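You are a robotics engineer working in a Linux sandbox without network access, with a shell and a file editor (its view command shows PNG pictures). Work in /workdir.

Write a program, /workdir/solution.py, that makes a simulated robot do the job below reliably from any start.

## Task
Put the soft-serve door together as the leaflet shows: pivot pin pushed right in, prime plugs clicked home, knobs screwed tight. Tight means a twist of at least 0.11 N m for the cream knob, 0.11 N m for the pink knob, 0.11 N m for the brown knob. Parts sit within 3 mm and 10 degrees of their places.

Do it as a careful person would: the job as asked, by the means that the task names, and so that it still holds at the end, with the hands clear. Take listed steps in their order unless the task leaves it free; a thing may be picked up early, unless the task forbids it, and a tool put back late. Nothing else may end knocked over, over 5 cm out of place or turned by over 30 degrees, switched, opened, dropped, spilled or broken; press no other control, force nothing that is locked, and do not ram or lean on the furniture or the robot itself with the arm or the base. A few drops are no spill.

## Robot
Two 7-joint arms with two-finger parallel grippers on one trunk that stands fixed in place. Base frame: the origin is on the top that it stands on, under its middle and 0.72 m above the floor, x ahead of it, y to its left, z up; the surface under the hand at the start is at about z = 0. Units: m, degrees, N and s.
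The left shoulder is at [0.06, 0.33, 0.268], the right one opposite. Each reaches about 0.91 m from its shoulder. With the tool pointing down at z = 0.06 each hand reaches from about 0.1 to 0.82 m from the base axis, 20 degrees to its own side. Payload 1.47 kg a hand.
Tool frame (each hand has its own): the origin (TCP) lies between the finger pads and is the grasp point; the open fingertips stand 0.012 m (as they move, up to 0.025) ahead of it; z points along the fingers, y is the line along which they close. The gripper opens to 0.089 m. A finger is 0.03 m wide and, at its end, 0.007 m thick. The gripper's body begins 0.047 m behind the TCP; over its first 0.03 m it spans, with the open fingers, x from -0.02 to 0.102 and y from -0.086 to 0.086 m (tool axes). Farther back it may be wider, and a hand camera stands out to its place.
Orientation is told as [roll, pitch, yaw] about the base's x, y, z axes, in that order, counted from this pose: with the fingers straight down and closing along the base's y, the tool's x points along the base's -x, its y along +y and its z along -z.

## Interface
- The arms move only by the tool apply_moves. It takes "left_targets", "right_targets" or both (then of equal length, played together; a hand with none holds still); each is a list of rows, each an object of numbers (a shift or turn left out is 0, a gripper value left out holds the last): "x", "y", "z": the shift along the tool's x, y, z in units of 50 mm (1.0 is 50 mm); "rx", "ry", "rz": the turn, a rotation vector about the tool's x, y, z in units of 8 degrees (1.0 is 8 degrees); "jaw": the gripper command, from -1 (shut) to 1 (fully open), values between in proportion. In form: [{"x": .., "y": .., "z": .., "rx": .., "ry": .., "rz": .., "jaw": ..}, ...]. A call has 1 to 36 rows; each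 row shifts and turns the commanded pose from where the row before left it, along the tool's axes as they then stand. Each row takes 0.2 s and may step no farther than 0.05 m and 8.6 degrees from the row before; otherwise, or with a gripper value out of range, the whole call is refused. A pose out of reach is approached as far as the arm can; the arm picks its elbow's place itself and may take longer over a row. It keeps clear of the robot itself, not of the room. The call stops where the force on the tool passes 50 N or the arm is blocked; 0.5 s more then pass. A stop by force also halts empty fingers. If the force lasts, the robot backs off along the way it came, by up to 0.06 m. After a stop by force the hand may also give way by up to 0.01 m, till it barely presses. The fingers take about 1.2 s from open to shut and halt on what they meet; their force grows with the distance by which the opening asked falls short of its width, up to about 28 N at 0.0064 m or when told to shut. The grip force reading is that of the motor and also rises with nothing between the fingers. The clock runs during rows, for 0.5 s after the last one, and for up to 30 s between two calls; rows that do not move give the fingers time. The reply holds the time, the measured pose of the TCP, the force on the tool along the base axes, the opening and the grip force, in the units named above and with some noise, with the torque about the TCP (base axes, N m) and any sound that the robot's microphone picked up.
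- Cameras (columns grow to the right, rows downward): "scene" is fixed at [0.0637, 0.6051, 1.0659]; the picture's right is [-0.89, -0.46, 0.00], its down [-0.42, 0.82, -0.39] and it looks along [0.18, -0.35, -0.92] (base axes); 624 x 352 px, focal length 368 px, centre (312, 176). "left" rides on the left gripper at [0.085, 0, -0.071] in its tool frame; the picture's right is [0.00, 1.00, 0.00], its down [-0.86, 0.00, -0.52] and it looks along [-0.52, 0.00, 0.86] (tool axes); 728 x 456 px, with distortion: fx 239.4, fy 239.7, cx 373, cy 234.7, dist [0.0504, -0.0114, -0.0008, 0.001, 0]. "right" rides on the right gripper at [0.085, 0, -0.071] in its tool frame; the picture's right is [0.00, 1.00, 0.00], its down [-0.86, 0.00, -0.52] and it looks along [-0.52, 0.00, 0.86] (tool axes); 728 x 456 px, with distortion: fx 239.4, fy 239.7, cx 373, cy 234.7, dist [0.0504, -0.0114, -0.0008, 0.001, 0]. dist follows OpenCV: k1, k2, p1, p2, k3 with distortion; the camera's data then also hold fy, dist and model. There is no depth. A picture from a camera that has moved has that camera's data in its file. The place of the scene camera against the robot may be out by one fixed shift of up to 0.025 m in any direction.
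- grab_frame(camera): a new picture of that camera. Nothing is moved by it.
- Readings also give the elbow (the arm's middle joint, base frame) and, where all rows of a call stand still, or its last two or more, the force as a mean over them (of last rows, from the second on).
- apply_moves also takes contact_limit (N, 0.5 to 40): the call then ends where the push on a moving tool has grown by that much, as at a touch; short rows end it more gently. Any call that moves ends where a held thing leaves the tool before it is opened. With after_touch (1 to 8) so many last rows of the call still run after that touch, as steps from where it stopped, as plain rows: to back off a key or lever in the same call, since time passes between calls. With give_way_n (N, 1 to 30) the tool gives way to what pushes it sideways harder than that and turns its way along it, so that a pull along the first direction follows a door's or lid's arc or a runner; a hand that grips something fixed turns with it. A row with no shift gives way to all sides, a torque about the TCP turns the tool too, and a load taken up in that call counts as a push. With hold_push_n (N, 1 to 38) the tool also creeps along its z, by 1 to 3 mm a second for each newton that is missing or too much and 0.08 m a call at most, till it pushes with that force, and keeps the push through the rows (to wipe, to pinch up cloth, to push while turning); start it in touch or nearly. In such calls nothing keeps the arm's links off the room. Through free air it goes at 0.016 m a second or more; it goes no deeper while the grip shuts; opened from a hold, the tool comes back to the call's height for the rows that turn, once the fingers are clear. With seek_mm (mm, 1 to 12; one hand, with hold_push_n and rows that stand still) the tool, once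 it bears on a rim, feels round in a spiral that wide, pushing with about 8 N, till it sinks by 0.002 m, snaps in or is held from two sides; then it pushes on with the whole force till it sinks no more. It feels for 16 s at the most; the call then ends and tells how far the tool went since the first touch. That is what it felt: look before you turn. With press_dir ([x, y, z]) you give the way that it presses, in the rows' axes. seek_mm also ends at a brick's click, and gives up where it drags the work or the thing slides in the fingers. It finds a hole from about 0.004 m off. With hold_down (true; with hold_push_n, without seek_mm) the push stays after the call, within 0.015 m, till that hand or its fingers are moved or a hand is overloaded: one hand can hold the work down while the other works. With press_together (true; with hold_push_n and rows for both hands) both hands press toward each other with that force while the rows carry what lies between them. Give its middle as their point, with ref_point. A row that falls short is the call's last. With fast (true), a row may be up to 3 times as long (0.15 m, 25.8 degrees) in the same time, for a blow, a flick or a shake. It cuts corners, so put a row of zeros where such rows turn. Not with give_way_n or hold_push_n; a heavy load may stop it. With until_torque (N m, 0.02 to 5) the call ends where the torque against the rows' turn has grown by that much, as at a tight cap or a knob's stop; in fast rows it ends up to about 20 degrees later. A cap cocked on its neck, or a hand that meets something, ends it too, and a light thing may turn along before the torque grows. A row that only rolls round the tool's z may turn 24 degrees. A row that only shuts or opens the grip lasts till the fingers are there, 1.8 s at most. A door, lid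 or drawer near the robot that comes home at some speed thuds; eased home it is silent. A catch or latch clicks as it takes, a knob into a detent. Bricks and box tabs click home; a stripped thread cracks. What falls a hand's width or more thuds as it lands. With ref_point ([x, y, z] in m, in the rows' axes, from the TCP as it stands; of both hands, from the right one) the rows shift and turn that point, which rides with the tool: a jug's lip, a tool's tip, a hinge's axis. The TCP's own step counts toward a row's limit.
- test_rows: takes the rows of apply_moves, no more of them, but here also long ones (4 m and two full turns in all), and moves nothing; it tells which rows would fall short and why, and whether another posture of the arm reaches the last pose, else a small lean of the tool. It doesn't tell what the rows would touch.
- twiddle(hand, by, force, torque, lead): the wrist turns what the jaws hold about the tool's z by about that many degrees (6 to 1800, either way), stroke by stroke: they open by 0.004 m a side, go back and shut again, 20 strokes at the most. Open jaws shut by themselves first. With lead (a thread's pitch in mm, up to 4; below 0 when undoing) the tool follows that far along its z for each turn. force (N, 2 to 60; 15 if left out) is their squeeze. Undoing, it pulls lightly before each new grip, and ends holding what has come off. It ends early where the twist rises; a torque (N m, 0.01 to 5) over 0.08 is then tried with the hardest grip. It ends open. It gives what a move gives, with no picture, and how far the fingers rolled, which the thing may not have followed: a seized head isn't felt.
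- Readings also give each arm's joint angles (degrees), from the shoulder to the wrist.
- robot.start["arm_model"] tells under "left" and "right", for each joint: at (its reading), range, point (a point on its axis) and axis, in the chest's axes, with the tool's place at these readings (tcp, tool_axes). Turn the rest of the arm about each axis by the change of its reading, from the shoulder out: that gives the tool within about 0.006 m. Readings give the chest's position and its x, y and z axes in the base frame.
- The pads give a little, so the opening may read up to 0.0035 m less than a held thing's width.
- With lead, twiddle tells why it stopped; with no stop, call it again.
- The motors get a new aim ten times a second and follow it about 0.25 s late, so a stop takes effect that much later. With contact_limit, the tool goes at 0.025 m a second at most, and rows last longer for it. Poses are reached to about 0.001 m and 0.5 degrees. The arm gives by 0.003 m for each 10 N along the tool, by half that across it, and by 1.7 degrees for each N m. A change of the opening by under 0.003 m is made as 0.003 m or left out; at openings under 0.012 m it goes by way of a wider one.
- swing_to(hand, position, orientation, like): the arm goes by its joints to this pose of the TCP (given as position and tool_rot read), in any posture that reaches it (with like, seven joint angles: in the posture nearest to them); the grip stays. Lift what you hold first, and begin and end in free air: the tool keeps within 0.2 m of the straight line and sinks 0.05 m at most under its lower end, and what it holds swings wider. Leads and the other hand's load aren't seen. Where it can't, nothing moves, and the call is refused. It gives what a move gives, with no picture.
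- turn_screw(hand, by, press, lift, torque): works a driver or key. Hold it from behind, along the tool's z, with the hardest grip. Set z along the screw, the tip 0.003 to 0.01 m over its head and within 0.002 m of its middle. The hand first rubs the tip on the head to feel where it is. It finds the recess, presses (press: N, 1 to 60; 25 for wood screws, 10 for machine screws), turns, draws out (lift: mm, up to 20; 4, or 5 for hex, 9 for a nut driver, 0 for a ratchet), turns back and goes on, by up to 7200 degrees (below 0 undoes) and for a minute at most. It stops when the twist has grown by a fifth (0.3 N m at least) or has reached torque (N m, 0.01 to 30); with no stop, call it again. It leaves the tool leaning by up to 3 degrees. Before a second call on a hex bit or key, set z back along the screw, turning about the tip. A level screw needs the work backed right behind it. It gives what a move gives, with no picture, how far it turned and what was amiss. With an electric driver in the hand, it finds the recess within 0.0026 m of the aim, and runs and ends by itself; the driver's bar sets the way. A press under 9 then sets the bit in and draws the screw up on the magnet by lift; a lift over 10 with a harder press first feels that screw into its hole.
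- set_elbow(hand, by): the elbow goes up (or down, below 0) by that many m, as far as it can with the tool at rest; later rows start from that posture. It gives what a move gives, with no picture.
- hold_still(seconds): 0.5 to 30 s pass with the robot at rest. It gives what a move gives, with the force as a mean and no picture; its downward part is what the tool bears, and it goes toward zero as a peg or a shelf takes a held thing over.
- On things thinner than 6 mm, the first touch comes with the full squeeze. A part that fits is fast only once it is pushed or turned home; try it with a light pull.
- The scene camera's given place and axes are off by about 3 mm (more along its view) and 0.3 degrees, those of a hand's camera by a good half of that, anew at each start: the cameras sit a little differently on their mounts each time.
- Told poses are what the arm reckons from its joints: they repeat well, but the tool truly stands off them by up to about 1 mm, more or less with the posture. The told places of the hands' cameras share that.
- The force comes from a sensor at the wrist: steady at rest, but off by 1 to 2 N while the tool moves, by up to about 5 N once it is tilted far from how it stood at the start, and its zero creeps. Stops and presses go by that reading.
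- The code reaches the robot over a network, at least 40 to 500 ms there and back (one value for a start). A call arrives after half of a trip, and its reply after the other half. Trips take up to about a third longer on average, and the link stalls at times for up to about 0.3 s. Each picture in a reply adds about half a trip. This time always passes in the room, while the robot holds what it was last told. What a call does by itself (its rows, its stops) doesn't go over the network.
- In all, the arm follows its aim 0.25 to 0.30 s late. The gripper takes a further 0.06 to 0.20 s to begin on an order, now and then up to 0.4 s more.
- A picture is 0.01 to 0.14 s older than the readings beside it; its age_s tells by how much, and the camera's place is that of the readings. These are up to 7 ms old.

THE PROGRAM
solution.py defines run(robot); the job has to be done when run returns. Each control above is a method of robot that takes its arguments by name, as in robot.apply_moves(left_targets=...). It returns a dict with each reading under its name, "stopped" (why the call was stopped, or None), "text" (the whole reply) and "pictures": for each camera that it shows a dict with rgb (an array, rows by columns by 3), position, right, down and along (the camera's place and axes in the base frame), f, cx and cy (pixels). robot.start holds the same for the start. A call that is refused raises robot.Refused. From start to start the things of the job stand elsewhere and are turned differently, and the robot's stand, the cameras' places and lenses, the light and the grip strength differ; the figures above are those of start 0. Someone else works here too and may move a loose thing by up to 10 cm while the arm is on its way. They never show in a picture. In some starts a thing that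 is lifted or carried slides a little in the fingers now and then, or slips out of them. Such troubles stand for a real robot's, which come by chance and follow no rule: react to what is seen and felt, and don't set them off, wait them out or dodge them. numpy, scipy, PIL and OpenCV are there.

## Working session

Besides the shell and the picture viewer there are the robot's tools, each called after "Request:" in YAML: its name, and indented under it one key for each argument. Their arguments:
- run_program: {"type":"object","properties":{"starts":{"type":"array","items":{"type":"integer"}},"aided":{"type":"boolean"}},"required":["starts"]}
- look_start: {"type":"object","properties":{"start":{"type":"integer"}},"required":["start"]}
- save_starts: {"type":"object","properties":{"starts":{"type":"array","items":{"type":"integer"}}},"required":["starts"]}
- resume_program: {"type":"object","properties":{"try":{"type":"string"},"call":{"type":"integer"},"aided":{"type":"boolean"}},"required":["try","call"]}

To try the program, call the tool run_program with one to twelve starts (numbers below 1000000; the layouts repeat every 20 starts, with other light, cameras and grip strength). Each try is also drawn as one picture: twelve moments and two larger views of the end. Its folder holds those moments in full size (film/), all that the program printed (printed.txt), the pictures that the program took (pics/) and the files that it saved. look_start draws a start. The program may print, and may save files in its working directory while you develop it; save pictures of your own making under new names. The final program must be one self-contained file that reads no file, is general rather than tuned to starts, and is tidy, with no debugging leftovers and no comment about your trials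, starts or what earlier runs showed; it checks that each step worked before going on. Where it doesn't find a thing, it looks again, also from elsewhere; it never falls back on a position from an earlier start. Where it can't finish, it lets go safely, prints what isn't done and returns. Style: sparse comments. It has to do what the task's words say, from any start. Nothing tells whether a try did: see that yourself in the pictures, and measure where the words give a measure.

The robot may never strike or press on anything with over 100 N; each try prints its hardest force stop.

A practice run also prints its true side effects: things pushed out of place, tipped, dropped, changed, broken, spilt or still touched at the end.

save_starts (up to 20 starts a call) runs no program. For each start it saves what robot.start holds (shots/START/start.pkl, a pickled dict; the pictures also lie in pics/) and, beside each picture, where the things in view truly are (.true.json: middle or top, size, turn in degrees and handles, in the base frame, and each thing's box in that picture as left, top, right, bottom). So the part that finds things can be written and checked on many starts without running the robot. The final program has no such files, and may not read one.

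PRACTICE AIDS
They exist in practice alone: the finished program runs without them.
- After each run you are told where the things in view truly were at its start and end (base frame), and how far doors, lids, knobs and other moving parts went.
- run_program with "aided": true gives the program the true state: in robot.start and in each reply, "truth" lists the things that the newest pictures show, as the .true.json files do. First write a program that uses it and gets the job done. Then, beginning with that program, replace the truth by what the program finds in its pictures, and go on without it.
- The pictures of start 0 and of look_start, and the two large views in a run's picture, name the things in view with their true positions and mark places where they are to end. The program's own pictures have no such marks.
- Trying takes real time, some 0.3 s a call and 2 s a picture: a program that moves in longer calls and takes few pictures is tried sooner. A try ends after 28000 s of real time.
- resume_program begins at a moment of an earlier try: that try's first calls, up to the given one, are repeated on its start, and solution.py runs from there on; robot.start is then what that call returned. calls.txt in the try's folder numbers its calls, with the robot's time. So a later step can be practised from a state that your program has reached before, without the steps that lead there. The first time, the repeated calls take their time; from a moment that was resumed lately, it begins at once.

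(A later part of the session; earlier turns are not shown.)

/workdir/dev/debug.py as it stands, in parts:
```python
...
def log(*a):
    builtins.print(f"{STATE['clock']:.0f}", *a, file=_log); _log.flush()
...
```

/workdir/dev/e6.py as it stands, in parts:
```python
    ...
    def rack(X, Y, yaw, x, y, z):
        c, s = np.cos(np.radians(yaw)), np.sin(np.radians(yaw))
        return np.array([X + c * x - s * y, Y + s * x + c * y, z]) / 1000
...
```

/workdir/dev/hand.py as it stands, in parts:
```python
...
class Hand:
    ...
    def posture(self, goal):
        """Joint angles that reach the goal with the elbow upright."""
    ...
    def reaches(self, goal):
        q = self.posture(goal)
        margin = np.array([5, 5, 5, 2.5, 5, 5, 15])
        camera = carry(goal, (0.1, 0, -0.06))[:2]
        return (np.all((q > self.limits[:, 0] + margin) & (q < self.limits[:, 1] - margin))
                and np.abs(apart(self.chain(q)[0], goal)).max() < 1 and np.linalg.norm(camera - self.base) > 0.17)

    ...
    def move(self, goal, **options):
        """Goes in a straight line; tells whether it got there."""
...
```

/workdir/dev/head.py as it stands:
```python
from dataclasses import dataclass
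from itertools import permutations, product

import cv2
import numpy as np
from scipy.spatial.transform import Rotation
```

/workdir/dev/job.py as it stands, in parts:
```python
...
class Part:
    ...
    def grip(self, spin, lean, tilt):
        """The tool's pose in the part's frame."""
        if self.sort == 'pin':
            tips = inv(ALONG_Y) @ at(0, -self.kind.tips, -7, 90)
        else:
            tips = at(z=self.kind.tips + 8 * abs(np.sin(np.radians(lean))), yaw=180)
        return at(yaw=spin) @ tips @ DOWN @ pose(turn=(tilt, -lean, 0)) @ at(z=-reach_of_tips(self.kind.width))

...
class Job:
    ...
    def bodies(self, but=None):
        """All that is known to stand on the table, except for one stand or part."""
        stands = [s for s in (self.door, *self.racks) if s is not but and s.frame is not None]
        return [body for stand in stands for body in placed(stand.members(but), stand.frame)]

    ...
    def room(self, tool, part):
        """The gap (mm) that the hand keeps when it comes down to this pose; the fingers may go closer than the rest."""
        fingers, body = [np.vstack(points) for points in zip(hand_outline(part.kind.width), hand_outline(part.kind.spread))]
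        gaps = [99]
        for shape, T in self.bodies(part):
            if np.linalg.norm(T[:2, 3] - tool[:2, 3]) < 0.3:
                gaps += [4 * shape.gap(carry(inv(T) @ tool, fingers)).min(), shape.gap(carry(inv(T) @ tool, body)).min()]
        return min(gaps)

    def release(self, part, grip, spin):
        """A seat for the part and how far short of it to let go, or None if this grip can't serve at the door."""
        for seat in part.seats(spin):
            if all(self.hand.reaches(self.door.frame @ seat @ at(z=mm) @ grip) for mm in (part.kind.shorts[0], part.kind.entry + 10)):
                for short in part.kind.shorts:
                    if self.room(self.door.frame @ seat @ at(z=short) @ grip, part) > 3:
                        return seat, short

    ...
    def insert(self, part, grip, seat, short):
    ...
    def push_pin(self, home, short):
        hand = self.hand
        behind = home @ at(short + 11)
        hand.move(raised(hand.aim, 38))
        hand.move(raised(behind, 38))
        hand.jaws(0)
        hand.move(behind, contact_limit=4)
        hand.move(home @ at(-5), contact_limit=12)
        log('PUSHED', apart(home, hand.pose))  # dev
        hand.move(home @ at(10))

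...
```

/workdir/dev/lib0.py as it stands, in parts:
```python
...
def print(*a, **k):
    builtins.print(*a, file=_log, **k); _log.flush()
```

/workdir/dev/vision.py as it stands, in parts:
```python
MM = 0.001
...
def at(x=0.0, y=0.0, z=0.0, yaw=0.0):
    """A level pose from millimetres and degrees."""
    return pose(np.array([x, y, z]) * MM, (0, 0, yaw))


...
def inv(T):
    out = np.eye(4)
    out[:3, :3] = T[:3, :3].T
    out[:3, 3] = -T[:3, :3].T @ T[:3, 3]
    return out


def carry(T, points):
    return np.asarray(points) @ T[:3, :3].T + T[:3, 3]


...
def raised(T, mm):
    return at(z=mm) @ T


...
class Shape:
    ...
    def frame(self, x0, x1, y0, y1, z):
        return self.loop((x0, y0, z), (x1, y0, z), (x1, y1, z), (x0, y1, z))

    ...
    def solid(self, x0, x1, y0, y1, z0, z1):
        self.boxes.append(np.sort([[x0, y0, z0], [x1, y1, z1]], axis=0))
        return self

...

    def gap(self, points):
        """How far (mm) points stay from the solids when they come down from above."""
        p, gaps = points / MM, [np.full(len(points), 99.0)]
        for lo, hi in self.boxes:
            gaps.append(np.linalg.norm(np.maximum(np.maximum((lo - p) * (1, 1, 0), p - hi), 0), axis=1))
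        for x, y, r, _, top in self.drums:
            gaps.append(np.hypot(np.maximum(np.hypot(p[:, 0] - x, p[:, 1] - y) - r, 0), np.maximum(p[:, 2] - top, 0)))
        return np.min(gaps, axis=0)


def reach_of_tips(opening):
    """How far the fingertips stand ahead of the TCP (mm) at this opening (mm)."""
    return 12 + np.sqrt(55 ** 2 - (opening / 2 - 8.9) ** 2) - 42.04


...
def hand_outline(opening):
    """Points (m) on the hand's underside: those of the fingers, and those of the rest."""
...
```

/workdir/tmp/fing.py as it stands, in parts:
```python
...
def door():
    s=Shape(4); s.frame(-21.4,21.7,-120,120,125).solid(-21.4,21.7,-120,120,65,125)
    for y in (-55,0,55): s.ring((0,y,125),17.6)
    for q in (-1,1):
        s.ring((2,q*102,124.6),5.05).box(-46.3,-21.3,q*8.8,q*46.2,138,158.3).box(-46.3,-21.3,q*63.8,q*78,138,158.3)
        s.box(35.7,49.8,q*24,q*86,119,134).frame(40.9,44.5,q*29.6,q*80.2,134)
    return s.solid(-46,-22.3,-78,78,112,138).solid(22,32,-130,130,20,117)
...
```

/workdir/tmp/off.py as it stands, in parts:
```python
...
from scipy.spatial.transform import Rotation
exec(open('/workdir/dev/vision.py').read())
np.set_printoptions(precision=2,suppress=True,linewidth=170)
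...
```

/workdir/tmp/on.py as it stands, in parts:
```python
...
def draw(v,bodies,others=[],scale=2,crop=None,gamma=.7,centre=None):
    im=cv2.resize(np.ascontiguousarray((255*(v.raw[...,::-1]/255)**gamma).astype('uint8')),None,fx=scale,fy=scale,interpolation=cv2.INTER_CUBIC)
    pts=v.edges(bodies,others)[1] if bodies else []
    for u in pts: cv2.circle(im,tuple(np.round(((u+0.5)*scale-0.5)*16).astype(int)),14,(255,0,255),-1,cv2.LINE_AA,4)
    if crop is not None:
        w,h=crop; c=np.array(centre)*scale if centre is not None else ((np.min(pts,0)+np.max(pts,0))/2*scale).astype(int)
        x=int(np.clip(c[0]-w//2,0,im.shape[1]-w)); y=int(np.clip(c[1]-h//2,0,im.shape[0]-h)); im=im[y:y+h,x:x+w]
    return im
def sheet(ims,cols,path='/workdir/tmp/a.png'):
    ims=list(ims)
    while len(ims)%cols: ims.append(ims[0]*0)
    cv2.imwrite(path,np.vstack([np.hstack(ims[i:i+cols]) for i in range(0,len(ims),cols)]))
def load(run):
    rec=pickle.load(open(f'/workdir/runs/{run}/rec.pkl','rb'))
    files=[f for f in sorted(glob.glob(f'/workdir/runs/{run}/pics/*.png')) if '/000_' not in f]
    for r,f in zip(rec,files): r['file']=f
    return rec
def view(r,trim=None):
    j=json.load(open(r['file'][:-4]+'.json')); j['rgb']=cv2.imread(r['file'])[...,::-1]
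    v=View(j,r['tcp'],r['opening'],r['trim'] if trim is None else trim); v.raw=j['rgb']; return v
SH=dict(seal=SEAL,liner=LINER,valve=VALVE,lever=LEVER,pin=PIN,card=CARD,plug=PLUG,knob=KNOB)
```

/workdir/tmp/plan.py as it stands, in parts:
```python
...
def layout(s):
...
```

```bash
cd /workdir && cat > tmp/t9.py <<'EOF'
import sys; sys.path.insert(0,'/workdir/tmp')
from plan import *
job=layout(13)
for part in job.todo:
    if part.sort=='plug':
        g=part.grip(0,0,0); take=part.rack.frame@part.slot@g
        print(part.name,take[:3,3]*1000,job.room(take,part),job.hand.reaches(take),job.hand.posture(take),job.release(part,g,0))
        for shape,T in job.bodies(part):
            f,b=hand_outline(30); a=shape.gap(carry(inv(T)@take,f)).min(),shape.gap(carry(inv(T)@take,b)).min()
            if min(a)<12: print('   ',T[:3,3]*1000,a)
    del part.rack.parts[part]; job.door.parts[part]=part.seat
EOF
python3 tmp/t9.py
```

```text
left plug [101.3  75.6  69. ] 3.796218669352781 True [ 84.2   4.6   0.  141.3   0.   34.1  78.2] (array([[1. , 0. , 0. , 0. ],
       [0. , 1. , 0. , 0.1],
       [0. , 0. , 1. , 0.1],
       [0. , 0. , 0. , 1. ]]), 12)
    [ 203.  -176.   147.7] (np.float64(92.21221535089535), np.float64(3.796218669352781))
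    [154.  53.   0.] (np.float64(2.739228524269464), np.float64(50.30819303166552))
right plug [107.2  19.9  69. ] 3.740091188006158 True [ 82.3  -4.5   0.  152.3   0.   32.2  76.3] (array([[ 1. ,  0. ,  0. ,  0. ],
       [ 0. ,  1. ,  0. , -0.1],
       [ 0. ,  0. ,  1. ,  0.1],
       [ 0. ,  0. ,  0. ,  1. ]]), 12)
    [ 203.  -176.   147.7] (np.float64(87.48880102188495), np.float64(3.740091188006158))
    [154.  53.   0.] (np.float64(2.739228524269464), np.float64(50.30819303166552))
```

```bash
cd /workdir && python3 - <<'EOF'
s=open('dev/vision.py').read()
a=s.index("    def gap("); b=s.index("def reach_of_tips")
s=s[:a]+'''    def gap(self, points, upright):
        """How far (mm) the points stay from the solids. The room under upright ones can't be reached and counts as solid."""
        p, gaps, below = points / MM, [99.0], 999 * upright
        for lo, hi in self.boxes:
            gaps.append(np.linalg.norm(np.maximum(np.maximum(lo - below * Z - p, p - hi), 0), axis=1).min())
        for x, y, r, z0, z1 in self.drums:
            across, along = np.hypot(p[:, 0] - x, p[:, 1] - y) - r, np.maximum(z0 - below - p[:, 2], p[:, 2] - z1)
            gaps.append(np.hypot(np.maximum(across, 0), np.maximum(along, 0)).min())
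        return min(gaps)


'''+s[b:]
open('dev/vision.py','w').write(s)
s=open('dev/job.py').read()
s=s.replace("gaps += [4 * shape.gap(carry(inv(T) @ tool, fingers)).min(), shape.gap(carry(inv(T) @ tool, body)).min()]",
"gaps += [k * shape.gap(carry(inv(T) @ tool, points), T[2, 2] > 0.9) for k, points in ((4, fingers), (1, body))]")
s=s.replace('''        hand.move(raised(hand.aim, 38))
        hand.move(raised(behind, 38))''','''        hand.move(hand.aim @ at(z=-38))
        hand.move(behind @ at(z=-38))''')
open('dev/job.py','w').write(s)
EOF
cat > build.sh <<'EOF'
#!/bin/bash
cd /workdir; ./mk.sh head.py debug.py vision.py models.py hand.py job.py; python3 -m pyflakes solution.py 2>/dev/null | head; python3 -c "import ast;ast.parse(open('solution.py').read())"
EOF
chmod +x build.sh; ./build.sh; python3 tmp/plan.py 5 13 14 | cut -c1-400
```

```text
5 8 left lever [ 0 11 0 14.5 0 0 ]; chocolate card [-90 16 0 68.5 0 0 ]
13 7 
14 8 left liner [-30 11 0 12.7 30 0 ]; left valve [-50 11 0 35.8 0 8 ]; left lever [-30 11 0 12.1 0 0 ]; middle lever [ 0 6 0 13.7 0 0 ]; pivot pin [ 0 0 0 18.7 -24 69 ]; chocolate card [-90 11 0 69.3 0 0 ]; left plug [-60 6 0 6.5 60 12 ]; brown knob [ 0 6 0 40 0 0.]
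```

Request:
run_program:
  starts: [1,14,8,19]
  aided: true

```text
start 1: the program ran to its end; ended at 309 s after 225 calls; force stops 0; side effects: ss valve0 is still touched; picture: runs/021_start1/film.png
truly, at the start (base frame, m): spout seal middle [0.327, 0.556, 0.021], turned -109.0 degrees; spout liner middle [0.108, 0.602, 0.052], turned -76.0 degrees; draw valve middle [0.054, 0.589, 0.048], turned -76.0 degrees; draw lever middle [0.201, 0.01, 0.042], turned -77.0 degrees; spout seal middle [0.309, 0.504, 0.021], turned -109.0 degrees; spout liner middle [0.121, 0.549, 0.052], turned -76.0 degrees; draw valve middle [0.067, 0.536, 0.048], turned -76.0 degrees; draw lever middle [0.213, -0.044, 0.042], turned -77.0 degrees; spout seal middle [0.291, 0.452, 0.021], turned -109.0 degrees; spout liner middle [0.134, 0.495, 0.052], turned -76.0 degrees; draw valve middle [0.08, 0.482, 0.048], turned -76.0 degrees; draw lever middle [0.225, -0.098, 0.042], turned -77.0 degrees; pivot pin middle [0.321, -0.023, 0.032], turned 26.0 degrees; vanilla card middle [0.153, -0.099, 0.045], turned -77.0 degrees; chocolate card middle [0.136, -0.02, 0.045], turned -77.0 degrees; cream knob middle [0.266, -0.032, 0.039], turned -77.0 degrees
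truly, at the end (base frame, m): spout seal middle [0.234, 0.305, 0.124], turned -92.0 degrees; spout liner middle [0.234, 0.305, 0.091], turned -92.0 degrees; draw valve middle [0.29, 0.249, 0.31], turned -89.0 degrees; draw lever middle [0.201, 0.01, 0.042], turned -77.0 degrees; spout seal middle [0.235, 0.25, 0.124], turned -92.0 degrees; spout liner middle [0.236, 0.25, 0.091], turned -90.0 degrees; draw valve middle [0.067, 0.536, 0.048], turned -76.0 degrees; draw lever middle [0.213, -0.044, 0.042], turned -77.0 degrees; spout seal middle [0.236, 0.195, 0.124], turned -88.0 degrees; spout liner middle [0.236, 0.195, 0.091], turned -90.0 degrees; draw valve middle [0.08, 0.482, 0.048], turned -76.0 degrees; draw lever middle [0.225, -0.098, 0.042], turned -77.0 degrees; pivot pin middle [0.321, -0.023, 0.032], turned 26.0 degrees; vanilla card middle [0.153, -0.099, 0.045], turned -77.0 degrees; chocolate card middle [0.136, -0.02, 0.045], turned -77.0 degrees; cream knob middle [0.266, -0.032, 0.039], turned -77.0 degrees
TROUBLE left valve stuck

start 14: the program ran to its end; ended at 360 s after 320 calls; force stops 0; side effects: ss lever0 is still touched; picture: runs/021_start14/film.png
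truly, at the start (base frame, m): spout seal middle [0.327, 0.18, 0.021], turned -89.0 degrees; spout liner middle [0.188, 0.196, 0.052], turned -71.0 degrees; draw valve middle [0.136, 0.178, 0.048], turned -71.0 degrees; draw lever middle [0.21, -0.424, 0.042], turned -71.0 degrees; spout seal middle [0.327, 0.125, 0.021], turned -89.0 degrees; spout liner middle [0.206, 0.144, 0.052], turned -71.0 degrees; draw valve middle [0.154, 0.126, 0.048], turned -71.0 degrees; draw lever middle [0.227, -0.476, 0.042], turned -71.0 degrees; spout seal middle [0.328, 0.07, 0.021], turned -89.0 degrees; spout liner middle [0.224, 0.091, 0.052], turned -71.0 degrees; draw valve middle [0.172, 0.074, 0.048], turned -71.0 degrees; draw lever middle [0.245, -0.528, 0.042], turned -71.0 degrees; pivot pin middle [0.332, -0.444, 0.032], turned 33.0 degrees; vanilla card middle [0.173, -0.537, 0.045], turned -71.0 degrees; chocolate card middle [0.148, -0.461, 0.045], turned -71.0 degrees; cream knob middle [0.279, -0.458, 0.039], turned -71.0 degrees
truly, at the end (base frame, m): spout seal middle [0.235, -0.094, 0.124], turned -90.0 degrees; spout liner middle [0.236, -0.095, 0.091], turned -60.0 degrees; draw valve middle [0.236, -0.095, 0.122], turned -90.0 degrees; draw lever middle [0.31, -0.141, 0.33], turned -56.0 degrees; spout seal middle [0.235, -0.151, 0.124], turned -90.0 degrees; spout liner middle [0.236, -0.15, 0.091], turned -90.0 degrees; draw valve middle [0.236, -0.15, 0.122], turned -90.0 degrees; draw lever middle [0.227, -0.476, 0.042], turned -71.0 degrees; spout seal middle [0.236, -0.205, 0.124], turned -85.0 degrees; spout liner middle [0.236, -0.205, 0.091], turned -90.0 degrees; draw valve middle [0.236, -0.205, 0.122], turned -90.0 degrees; draw lever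 middle [0.245, -0.528, 0.042], turned -71.0 degrees; pivot pin middle [0.332, -0.444, 0.032], turned 33.0 degrees; vanilla card middle [0.173, -0.537, 0.045], turned -71.0 degrees; chocolate card middle [0.148, -0.461, 0.045], turned -71.0 degrees; cream knob middle [0.279, -0.458, 0.039], turned -71.0 degrees
TROUBLE left lever stuck

start 8: the program ran to its end; ended at 1276 s after 608 calls; force stops 0; side effects: none; picture: runs/021_start8/film.png
truly, at the start (base frame, m): spout seal middle [0.384, 0.522, 0.021], turned -95.0 degrees; spout liner middle [0.125, 0.579, 0.052], turned -89.0 degrees; draw valve middle [0.07, 0.578, 0.048], turned -89.0 degrees; draw lever middle [0.23, -0.028, 0.042], turned -88.0 degrees; spout seal middle [0.379, 0.467, 0.021], turned -95.0 degrees; spout liner middle [0.126, 0.524, 0.052], turned -89.0 degrees; draw valve middle [0.071, 0.523, 0.048], turned -89.0 degrees; draw lever middle [0.233, -0.083, 0.042], turned -88.0 degrees; spout seal middle [0.375, 0.412, 0.021], turned -95.0 degrees; spout liner middle [0.127, 0.469, 0.052], turned -89.0 degrees; draw valve middle [0.072, 0.468, 0.048], turned -89.0 degrees; draw lever middle [0.235, -0.138, 0.042], turned -88.0 degrees; pivot pin middle [0.342, -0.082, 0.032], turned 16.0 degrees; vanilla card middle [0.164, -0.126, 0.045], turned -88.0 degrees; chocolate card middle [0.16, -0.046, 0.045], turned -88.0 degrees; cream knob middle [0.287, -0.081, 0.039], turned -88.0 degrees
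truly, at the end (base frame, m): spout liner middle [0.236, 0.305, 0.091], turned -91.0 degrees; draw valve middle [0.236, 0.304, 0.122], turned -94.0 degrees; draw lever middle [0.219, 0.304, 0.173], turned -92.0 degrees; spout liner middle [0.235, 0.25, 0.091], turned -88.0 degrees; draw valve middle [0.236, 0.25, 0.122], turned -95.0 degrees; draw lever middle [0.166, 0.302, 0.007], turned 39.0 degrees; spout liner middle [0.236, 0.194, 0.091], turned -121.0 degrees; draw valve middle [0.236, 0.194, 0.122], turned -91.0 degrees; draw lever middle [0.219, 0.195, 0.173], turned -90.0 degrees; pivot pin middle [0.203, 0.236, 0.147], turned 0.0 degrees; vanilla card middle [0.275, 0.305, 0.152], turned -90.0 degrees; chocolate card middle [0.279, 0.195, 0.152], turned -90.0 degrees; cream knob middle [0.203, 0.305, 0.221], turned -93.0 degrees; pink knob middle [0.063, 0.003, 0.012], turned 155.0 degrees; brown knob middle [0.203, 0.195, 0.221], turned -90.0 degrees; prime plug middle [0.237, 0.352, 0.123], turned -88.0 degrees

start 19: the program ran to its end; ended at 498 s after 454 calls; force stops 0; side effects: ss card1 is still touched; picture: runs/021_start19/film.png
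truly, at the start (base frame, m): spout seal middle [0.432, 0.09, 0.021], turned -101.0 degrees; spout liner middle [0.232, 0.055, 0.052], turned -96.0 degrees; draw valve middle [0.178, 0.061, 0.048], turned -96.0 degrees; draw lever middle [0.107, -0.527, 0.042], turned -70.0 degrees; spout seal middle [0.421, 0.036, 0.021], turned -101.0 degrees; spout liner middle [0.226, 0.0, 0.052], turned -96.0 degrees; draw valve middle [0.172, 0.006, 0.048], turned -96.0 degrees; draw lever middle [0.126, -0.579, 0.042], turned -70.0 degrees; spout seal middle [0.411, -0.018, 0.021], turned -101.0 degrees; spout liner middle [0.22, -0.055, 0.052], turned -96.0 degrees; draw valve middle [0.166, -0.049, 0.048], turned -96.0 degrees; draw lever middle [0.144, -0.63, 0.042], turned -70.0 degrees; pivot pin middle [0.23, -0.544, 0.032], turned 34.0 degrees; vanilla card middle [0.073, -0.64, 0.045], turned -70.0 degrees; chocolate card middle [0.046, -0.565, 0.045], turned -70.0 degrees; cream knob middle [0.177, -0.56, 0.039], turned -70.0 degrees
truly, at the end (base frame, m): spout seal middle [0.235, -0.195, 0.124], turned -89.0 degrees; spout liner middle [0.235, -0.195, 0.091], turned -91.0 degrees; draw valve middle [0.236, -0.194, 0.122], turned -90.0 degrees; draw lever middle [0.219, -0.195, 0.173], turned -90.0 degrees; spout seal middle [0.236, -0.25, 0.124], turned -89.0 degrees; spout liner middle [0.236, -0.25, 0.091], turned -90.0 degrees; draw valve middle [0.236, -0.25, 0.122], turned -90.0 degrees; draw lever middle [0.218, -0.25, 0.173], turned -91.0 degrees; spout seal middle [0.235, -0.305, 0.124], turned -89.0 degrees; spout liner middle [0.236, -0.305, 0.091], turned -90.0 degrees; draw valve middle [0.236, -0.305, 0.122], turned -90.0 degrees; draw lever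 middle [0.219, -0.305, 0.173], turned -90.0 degrees; pivot pin middle [0.203, -0.263, 0.147], turned 1.0 degrees; vanilla card middle [0.276, -0.196, 0.152], turned -90.0 degrees; chocolate card middle [0.297, -0.25, 0.325], turned 0.0 degrees; cream knob middle [0.177, -0.56, 0.039], turned -70.0 degrees
TROUBLE chocolate card stuck
```

```bash
cd /workdir && cat > sm.sh <<'EOF'
#!/bin/bash
# one line per part: sm.sh 021_start8
grep -E '^[0-9]+ (PART|GRIP|HELD hover|HELD stuck|SLIDE|LEFT|DONE|TOUCH|REFUSED|PUSHED|PRESSED|TIGHT|TROUBLE|FIND|NOTE)' /workdir/runs/$1/log.txt | sed -E 's/array//g; s/[][(),]//g; s/ +/ /g; s/\. / /g; s/-0 /0 /g; s/^[0-9]+ //; s/HELD hover/H/; s/GRIP 0 0 0 [0-9.]+ 0 [0-9.]+ *//; s/TIGHT the twist.*/TIGHT/' | awk '/^PART/{printf "\n%s %s:",$2,$3; next} {printf " %s|",$0}' | cut -c1-${W:-420}; echo
EOF
chmod +x sm.sh; ./sm.sh 021_start8; for s in 1 14 19; do ./sm.sh 021_start$s | tail -n 1; done
```

```text
 FIND door 233.7 247.5 -0.3 -0.3 np.float640.65 659 np.float640.65 659 np.float640.65 659| FIND seal rack 378.9 464 -1.1 -4.9 np.float640.85 434 np.float640.85 434 np.float640.85 434| FIND valve rack 69.4 521.9 -2.2 0.5 np.float640.77 904 np.float640.77 905 np.float640.11 974| FIND lever rack 216.6 -85.6 1.8 1.9 np.float640.63 2588 np.float640.64 2588 np.float640.63 2588|
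left seal: | H 20.8 -0.1 0.3 -0.4 0 0| LEFT 0.3| DONE 0.0 0.0 236 305 124 -90.0 0 235.8 305 122.3 -0.3|
middle seal: | H 20.5 0 -0.7 -0.2 0 0| LEFT 0.1| DONE 0.0 0.0 236 249 124 -88.0 0 235.8 249.8 122.2 -0.2|
right seal: | H 20.8 0.2 -0.3 0.2 0 0| LEFT 0.0| DONE 0.0 0.0 237 198 126 -89.0 7 235.7 194.4 122.1 -0.2|
left liner: | H 33.5 -0.3 -0.1 0.1 0 0| SLIDE 0.7 -0.1 -1.1 0 0.1 0 0.67 0.67| LEFT -0.3| DONE 0.81 97.0 236 305 91 -90.0 0 235.8 304.8 46.3 -0.3|
middle liner: | H 33.5 -0.3 0 -0.3 0 0| SLIDE 1.2 0.3 -1.1 0 1 0 0.72 0.72| LEFT -0.7| DONE 0.79 97.0 236 250 91 -90.0 0 235.7 249.6 46.3 -0.3|
right liner: GRIP 30 11 0 57.5 -30 0 | H 33.5 -0.2 0 0.3 0 0| SLIDE 1.9 0.1 -1.1 0 1 0 0.71 0.71| LEFT -0.4| DONE 0.91 98.0 236 195 91 -120.0 0 235.8 194.5 46.2 -30.2|
left valve: | H 24.8 0.1 -0.2 0.1 0 0| SLIDE -0.1 0 0.3 -0.2 0.6 0.1 0.8 0.8| LEFT -0.8| DONE 0.85 120.0 236 305 122 -90.0 0 235.9 304.8 81.3 -0.3|
middle valve: GRIP 30 6 0 38.6 0 8 | H 24.8 0.1 -0.1 -0.1 0 1| SLIDE 0.8 0.6 -0.2 -0.1 1.1 3.8 0.74 0.74| LEFT 0.2| DONE 0.57 107.0 235 250 122 -99.0 0 235.8 249.7 81.1 -0.3|
right valve: GRIP 30 16 0 73.2 0 5 | H 24.8 0.2 -0.5 0.6 0 0| SLIDE -0.1 0.1 0.2 0 0.4 -2.6 0.74 0.74| LEFT -0.6| DONE 0.71 107.0 236 195 122 -89.0 0 235.8 194.8 81.3 -0.2|
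left lever: | H 10.9 0.7 -0.4 0 1 0| SLIDE 1 0.3 -0.8 0 -1 1.4 0.68 0.68| LEFT -0.8| DONE 0.48 222.0 219 304 173 -89.0 0 203.2 304.9 137.7 -0.2|
middle lever: | H 10.9 0.3 0.1 0 0 0| SLIDE 0.9 0.4 -0.6 -0.1 -0.4 0.1 0.68 0.68| LEFT 14.8| HELD stuck 10.9 -0.9 0.5 -1.2 0 4| LEFT 2.4| DONE 0.18 223.0 219 304 173 -89.0 0 202.8 249.8 137.5 -0.2|
right lever: | H 10.9 0.2 -0.3 0.9 1 0| SLIDE 1 0.5 -0.7 -0.1 -1.7 0.8 0.68 0.68| LEFT 3.6| HELD stuck 10.9 -0.4 0.9 -0.2 1 0| LEFT -0.3| DONE 0.39 223.0 219 196 173 -90.0 0 203.2 194.3 137.6 -0.2|
pivot pin: | H 5.6 -0.3 -0.2 0.5 -135 90| SLIDE 0.3 -0.1 -0.4 -0.1 -2 0 0.7 0.7| LEFT 0.7| PUSHED -1.3 -0.4 -0.6 0.2 0.4 -0.1| DONE 0.0 0.0 203 237 147 172.0 90 203.6 323.9 147.8 -0.2|
vanilla card: GRIP -90 0 0 59.9 0 0 | H 2.8 0.3 0.6 0.2 0 0| SLIDE 0.5 0.3 0.1 -0.1 0.3 0 0.7 0.7| LEFT 0.0| DONE 0.37 82.0 275 305 152 -90.0 6 278.4 305 122.1 -0.2|
chocolate card: GRIP -90 0 0 70 0 0.| H 2.8 0.4 0.4 0.1 0 0| SLIDE 0.5 0.1 -0.2 -0.2 0.1 0.2 0.78 0.78| LEFT -0.1| DONE 0.75 87.0 279 195 152 -90.0 0 278.3 194.9 122.1 -0.3|
left plug: | H 18.0 None| SLIDE 0.1 0.2 -1.1 0 -5.7 0 0.64 0.59| LEFT 7.8| HELD stuck 18.0 None| LEFT -6.3| PRESSED 1.8 -0.3 0.2 0.1 0.3 -0.1 True| DONE 0.61 56.0 None 237.7 351.7 103.1 -0.2|
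right plug: GRIP 90 11 0 3.9 -90 12 | H 18.0 None| SLIDE 0.8 0 -0.3 0 5.2 0 0.65 0.6| LEFT 1.7| PRESSED 3.3 3.9 -15.1 -0.5 0.6 0.1 False| DONE 0.32 56.0 None 237.3 147.4 102.9 -90.3|
cream knob: | H 26.0 -0.1 -0.1 1.2 0 0| SLIDE 0.6 0.2 0.1 0 4.9 0 0.75 0.7| LEFT 0.4| TIGHT| DONE 0.72 42.0 203 305 221 -93.0 0 203.4 304.7 197.3 -0.2|
pink knob: | H 26.0 -0.4 -55.3 22 -3 0| SLIDE 1.2 0.1 -0.9 0 4 0 0.91 0.91| LEFT -2.9| TIGHT the jaws are shut and hold nothing| DONE 0.1 42.0 203 305 221 -93.0 0 203.5 249.6 197.2 -0.2|
brown knob: | H 26.0 -0.6 -109.8 23 -3 0| SLIDE 1.2 0.2 -0.7 0 -0.5 0 0.95 0.95| LEFT 0.3| TIGHT| DONE 0.66 42.0 203 305 221 -93.0 0 203.7 194.5 197.1 -0.1|
```

```bash
cd /workdir && sed -i 's/; echo$//; s/s\/array\/\/g;/s\/array\/\/g; s\/np.float64\/\/g;/' sm.sh && for s in 1 14 19; do echo == $s; W=700 ./sm.sh 021_start$s | tail -n +2 | sed -E 's/DONE ([0-9.]+) [0-9.]+ ([^ ]+ [^ ]+ [^ ]+ [^ ]+ [^ ]+).*/DONE \1 \2/'; done
```

```text
== 1
left seal: | H 20.8 0.3 0.1 -0.1 0 0| LEFT -0.1| DONE 0.0 235 304 124 -91.0 0
middle seal: | H 20.4 0.4 0.9 -0.4 0 0| LEFT -0.4| DONE 0.0 235 250 124 -92.0 0
right seal: GRIP 15 8 -5 4.6 -15 11 | H 20.8 0.2 0.4 -0.4 0 1| LEFT 0.2| DONE 0.0 236 193 125 -87.0 6
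left liner: | H 33.6 0 0.7 -0.3 0 1| SLIDE 0.9 0.5 -1 0 0.5 0 0.6 0.6| LEFT -0.4| DONE 0.79 235 304 91 -90.0 0
middle liner: | H 33.6 0 0.4 -1.1 0 0| SLIDE 1.3 0.3 -0.9 0 1.2 0 0.71 0.71| LEFT -0.4| DONE 0.77 236 250 91 -90.0 0
right liner: GRIP 0 6 0 66.1 0 0 | H 33.6 0.7 0.5 0.1 0 0| SLIDE 0.6 0.3 -0.8 0 1.3 0 0.67 0.66| LEFT 0.2| DONE 0.83 236 195 91 -90.0 0
left valve: | H 24.8 -0.6 0.5 -1.3 0 1| SLIDE 0.5 0.9 0.2 -0.5 4.6 1 0.69 0.68| LEFT 54.4| HELD stuck 24.8 -2.9 0 -0.6 0 6| LEFT 53.7| H 24.8 -3.9 0.8 -1.2 0 9| SLIDE 1.2 0.4 -0.9 0.3 -3.8 2.6 0.69 0.69| LEFT 52.7| HELD stuck 24.8 -1.2 0.3 -2.5 -2 7| LEFT 52.1| H 24.8 -3 0.9 -2.7 -2 9| SLIDE 0.1 -0.1 -0.2 0.1 -4 -0.8 0.69 0.69| LEFT 51.6| HELD stuck 24.8 -1.1 0.1 -3.7 -2 6| LEFT 51.1| TROUBLE left valve stuck|
== 14
left seal: | H 20.4 0.6 1.3 -0.4 0 0| LEFT 0.3| DONE 0.0 235 -96 124 -89.0 0
middle seal: | H 20.4 0.2 -0.2 -0.4 0 0| LEFT -0.1| DONE 0.0 235 -151 124 -90.0 0
right seal: | H 20.8 0.6 0.3 -0.9 0 0| LEFT -0.3| DONE 0.0 236 -205 124 -85.0 0
left liner: GRIP -30 6 0 16.3 30 0 | H 33.6 -0.4 0.2 -0.7 0 0| SLIDE 1.7 0 -1 -0.1 2.2 0 0.62 0.61| LEFT -0.8| DONE 0.75 236 -95 91 -60.0 0
middle liner: | H 33.6 0.3 1.1 -0.4 0 0| SLIDE -0.1 0.2 0.6 -0.1 0.8 0 0.62 0.62| LEFT -0.1| DONE 0.79 236 -150 91 -90.0 0
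right liner: | H 33.6 -0.4 -0.1 -0.5 0 0| SLIDE 1.5 -0.1 -0.7 0 1.3 0 0.71 0.71| LEFT -0.9| DONE 0.87 236 -205 91 -90.0 0
left valve: GRIP -50 11 0 35.8 0 8 | GRIP -30 16 0 32.2 0 5 | REFUSED 143.2 177.7 330 0 -16 168.4| GRIP -50 16 0 33.6 0 7 | GRIP -30 11 0 33.4 0 6 | REFUSED 141.1 178.1 330 0 -11 168.4| GRIP 70 -16 0 39.4 0 7 | REFUSED 136.3 172.2 330 0 16 -91.6| GRIP -50 6 0 38 0 9.| GRIP -30 21 0 30.8 0 3 | GRIP -30 6 0 34.4 0 8 | REFUSED 139 178.5 330 0 -6 168.4| GRIP -50 21 0 31.4 0 6 | H 24.8 0.1 0.4 -0.5 0 0| SLIDE 1.2 0.1 -0.3 0 1.3 0.1 0.73 0.72| LEFT 0.3| DONE 0.77 236 -95 122 -91.0 0
middle valve: | H 24.8 0 1 -0.4 0 1| SLIDE 0.1 0.3 0.2 -0.2 0.7 0.2 0.72 0.72| LEFT -0.5| DONE 0.84 236 -150 122 -90.0 0
right valve: | H 24.8 -0.1 -0.4 0.2 0 0| SLIDE 0.4 0 -0.1 -0.1 0.9 0.4 0.75 0.74| LEFT -0.4| DONE 0.63 236 -205 122 -90.0 0
left lever: GRIP -30 11 0 12.1 0 0 | H 10.8 3.9 -0.9 16.2 3 0| SLIDE 0.5 0.2 -1 0.1 4.5 3.5 0.36 0.35| LEFT 19.5| HELD stuck 10.8 4.9 -0.8 14.6 1 1| LEFT 19.2| H 10.8 4.9 -0.1 15.3 0 1| SLIDE 0.6 0 -1.4 -0.1 -0.9 2.2 0.4 0.4| LEFT 15.0| HELD stuck 10.8 5.6 0.6 14.9 -2 1| LEFT 14.9| H 10.8 5.2 -0.7 12.4 0 3| SLIDE 0.6 0.2 -0.6 -0.1 -6.4 1.4 0.36 0.36| LEFT 17.0| HELD stuck 10.8 4.8 0.2 11.3 -1 5| LEFT 16.2| TROUBLE left lever stuck|
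== 19
left seal: | H 20.3 1.4 -1.1 -0.3 0 0| LEFT 0.4| DONE 0.0 235 -195 124 -89.0 0
middle seal: | H 19.3 1.1 -0.1 -1 0 0| LEFT -0.1| DONE 0.0 235 -253 125 -89.0 7
right seal: | H 18.7 0.9 -0.4 -0.8 0 1| LEFT -0.1| DONE 0.0 237 -307 126 -89.0 6
left liner: | H 33.7 0.5 -0.2 -1 0 0| SLIDE 1.5 -0.1 -1.6 0 1.2 0 0.72 0.72| LEFT -0.3| DONE 0.84 236 -195 91 -90.0 0
middle liner: | H 33.7 0.6 0.1 -0.6 0 0| SLIDE 1.4 0.3 -1.5 0 1.1 0 0.72 0.72| LEFT -0.5| DONE 0.8 235 -250 91 -90.0 0
right liner: | H 33.7 0.2 -0.3 -0.5 0 0| SLIDE 1.2 0 -1 0 0.8 0 0.68 0.68| LEFT -0.5| DONE 0.83 236 -305 91 -90.0 0
left valve: | H 24.8 -0.3 -0.3 -0.5 0 0| SLIDE 0.4 -0.4 -0.2 0 0.6 0 0.79 0.79| LEFT -0.6| DONE 0.58 236 -194 122 -90.0 0
middle valve: | H 24.8 0.7 0.1 -1.4 0 0| SLIDE 0.3 0.2 0 -0.1 0.7 -0.1 0.79 0.79| LEFT -1.0| DONE 0.86 236 -250 122 -90.0 0
right valve: | H 24.8 -0.1 0 -1.1 0 0| SLIDE 0.3 0 0.4 0 0.5 -0.7 0.82 0.81| LEFT -1.2| DONE 0.82 236 -305 122 -90.0 0
left lever: GRIP -60 6 0 19 0 0.| H 10.8 0.5 -0.8 -0.7 0 0| SLIDE 0.3 0.1 0 0.1 -1.6 -0.8 0.65 0.62| LEFT -1.1| DONE 0.6 219 -195 173 -90.0 0
middle lever: | H 10.8 -0.3 -0.1 -0.9 0 0| SLIDE 0 0 -0.5 0 -0.2 1.1 0.7 0.7| LEFT -0.7| DONE 0.61 218 -250 173 -90.0 0
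right lever: | H 10.8 1 -0.5 -1.1 0 0| SLIDE 1 -0.2 -1.4 -0.1 -1.1 1.2 0.71 0.71| LEFT -0.2| DONE 0.69 219 -305 173 -90.0 0
pivot pin: | H 5.6 0.2 0.3 0 82 90| SLIDE -0.8 0 -0.5 0.1 -1.9 0 0.69 0.69| LEFT 0.3| PUSHED -0.7 -0.1 0.7 0.1 0.6 0 | DONE 0.0 None 202.6 -176.3 147.3 0
vanilla card: GRIP -90 0 0 59.9 0 0 | H 2.9 0.4 -0.3 -1 0 0| SLIDE 0.3 -0.1 -0.2 -0.1 -0.1 0 0.75 0.75| LEFT -0.6| DONE 0.35 276 -196 152 -90.0 4
chocolate card: GRIP -90 0 0 70 0 0.| H 2.9 0.6 -0.3 -0.4 0 0| SLIDE 0.8 0 0 0 -5.5 0.1 0.65 0.64| LEFT 9.6| HELD stuck 2.9 3.2 -0.2 -0.6 0 5| LEFT 8.1| H 2.9 3.5 -0.4 -0.7 0 6| SLIDE -0.1 -0.3 0 -0.1 0.3 0.1 0.76 0.76| LEFT 13.8| HELD stuck 2.9 3.3 -0.1 -0.4 0 6| LEFT 8.3| H 2.9 3.7 -0.3 -1.2 0 6| SLIDE -0.2 -0.3 -0.2 0 0 0.1 0.68 0.68| LEFT 13.5| HELD stuck 2.9 3.9 0 -1.6 0 6| LEFT 8.2| TROUBLE chocolate card stuck|
```

```bash
cd /workdir && sed -n '/PART left lever/,/SLIDE/p' runs/021_start14/log.txt | sed "s/ q \[[^]]*\]//; s/head pan.*\]//" | cut -c1-200; sed -n '/PART left valve/,/^[0-9]* H/p' runs/021_start14/log.txt | sed "s/ q \[[^]]*\]//; s/head pan, tilt: [^]]*\]//" | cut -c1-170 | head -24
```

```text
283 PART left lever
283 GRIP [-30.   11.    0.   12.1   0.    0. ]
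285     move<rise [ 235.9 -204.6  329.9   -0.1   -0.   179.7] w 33.6 0.0 F [-0.2, 0.0, -0.1] 
287     swing<travel<approach [ 199.6 -428.5  330.2    0.   -10.8  168.9] w 33.6 0.0 F [-0.2, 0.0, 0.0] 
289     move<travel [ 199.5 -428.8  144.9    0.   -10.9  169. ] w 33.6 0.0 F [0.0, -0.3, 0.0] 
290     jaws<approach [ 199.7 -428.5  145.     0.   -10.9  168.9] w 23.6 0.1 F [-0.1, -0.1, -0.1] 
290     picture 68
290 REFIT [-0.3 -1.2  2.2 -0.  -0.  -0.4] [0.65, 925.0] [0.57, 196.0] at [ 195.5 -429.1    6.    18.5] (array([ 210., -424.,   42.]), -71.0, 0)
291     move<approach [ 200.2 -429.7  147.5    0.   -10.9  168.4] w 23.6 0.1 F [0.0, 0.1, 0.0] 
294     move<approach [ 200.6 -429.7   83.9    0.   -10.9  168.5] w 23.6 0.0 F [-0.1, 0.0, 0.2] 
294     picture 69
294 REFIT [-0.1  0.1 -0.5 -0.   0.   0.1] [0.67, 861.0] [0.61, 196.0] at [ 195.2 -429.1    5.6   18.6] (array([ 210., -424.,   42.]), -71.0, 0)
295     move<approach [ 200.5 -429.6   84.1    0.   -10.9  168.5] w 23.6 0.1 F [-0.1, -0.1, 0.1] 
297     move<approach [ 200.4 -429.8   58.7    0.   -10.9  168.5] w 23.6 0.1 F [-0.1, 0.1, 0.0] 
298     jaws<pick [ 200.4 -429.8   58.7    0.   -10.9  168.5] w 10.8 27.9 F [-0.3, -0.2, 0.0] 
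298     picture 70
298 HELD gripped 10.8 (array([-0.1, -0.1, -0.9]), -1, 0)
300     move<pick [ 200.1 -429.4   76.1    0.   -10.8  168.5] w 10.8 27.8 F [0.1, -0.2, -1.0] 
300     picture 71
300 HELD lifted 10.8 (array([ 1.6, -0.6, 12.4]), 1, 0)
302     move<rise [ 200.1 -429.6  330.1    0.   -10.9  168.4] w 10.8 28.2 F [-0.3, 0.1, -1.0] 
304     swing<travel<insert [208.4 -96.3 330.   -0.3 -10.9 150. ] w 10.8 27.4 F [0.0, -0.2, -0.9] 
306     move<travel [208.9 -96.9 222.2  -0.3 -10.8 150. ] w 10.8 28.0 F [-0.5, -1.0, 0.9] 
306     picture 72
306 HELD hover 10.8 (array([ 3.9, -0.9, 16.2]), 3, 0)
306 SLIDE [ 0.5  0.2 -1.   0.1  4.5  3.5] 0.36 0.35
195 PART left valve
195 GRIP [-50.   11.    0.   35.8   0.    8. ]
197     move<rise [ 235.4 -204.8  330.4   -0.1   -0.1 -179.7] w 43.7 0.1 F [0.2, 0.1, 0.3] 
199     swing<travel<approach [140.1 177.1 329.6  -0.1 -11.  148.6] w 43.7 0.1 F [0.0, -0.2, 0.0] 
199 GRIP [-30.   16.    0.   32.2   0.    5. ]
199 REFUSED [143.2 177.7 330.   -0.  -16.  168.4]
199 GRIP [-50.   16.    0.   33.6   0.    7. ]
200     swing<travel<approach [142.5 175.5 330.2   0.1 -15.8 148.5] w 43.7 0.1 F [-0.1, 0.1, -0.1] 
200 GRIP [-30.   11.    0.   33.4   0.    6. ]
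200 REFUSED [141.1 178.1 330.   -0.  -11.  168.4]
200 GRIP [ 70.  -16.    0.   39.4   0.    7. ]
200 REFUSED [136.3 172.2 330.    0.   16.  -91.6]
200 GRIP [-50.   6.   0.  38.   0.   9.]
202     swing<travel<approach [138.6 177.6 329.4  -0.1  -6.1 148.4] w 43.7 0.0 F [-0.2, 0.0, -0.1] 
202 GRIP [-30.   21.    0.   30.8   0.    3. ]
203     swing<travel<approach [145.2 177.5 330.5   0.  -21.1 168.3] w 43.7 0.0 F [-0.5, 0.2, -0.1] 
203 GRIP [-30.    6.    0.   34.4   0.    8. ]
203 REFUSED [139.  178.5 330.   -0.   -6.  168.4]
203 GRIP [-50.   21.    0.   31.4   0.    6. ]
205     swing<travel<approach [144.  174.4 329.9  -0.1 -21.  148.3] w 43.7 0.1 F [-0.2, -0.1, -0.2] 
206     move<travel [144.8 174.3 161.1  -0.2 -21.1 148.5] w 43.7 0.0 F [0.0, -0.1, 0.2] 
207     jaws<approach [144.3 173.9 160.5  -0.1 -21.  148.4] w 34.3 0.1 F [0.0, -0.1, 0.0] 
207     picture 47
207 REFIT [-0.9 -0.4  0.  -0.  -0.   0. ] [0.73, 574.0] [0.8, 137.0] at [135.8 178.4   6.5  18.4] (array([136., 178.,  48.]), -71.0, 0)
```

```bash
cd /workdir
cat > tmp/t7.py <<'EOF'
exec(open('/workdir/tmp/on.py').read())
recs=[r for s in ('021_start8','021_start19') for r in load(s) if r['tag'] in ('lifted','hover')]
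ims=[]
for sort,tags in (('plug',('lifted','hover')),('knob',('lifted','hover')),('card',('lifted','hover'))):
  for name in sorted({r['part'] for r in recs if r['part'].endswith(sort)})[:2]:
    for t in tags:
        r=[r for r in recs if r['part']==name and r['tag']==t][0]
        v=view(r); T=v.tool@inv(r['grip'])
        ims.append(draw(v,[(SH[sort],T)] if t=='hover' else [],scale=4,crop=(300,640),centre=(373,270)))
sheet(ims,6)
EOF
python3 tmp/t7.py
```

```text
(no output)
```

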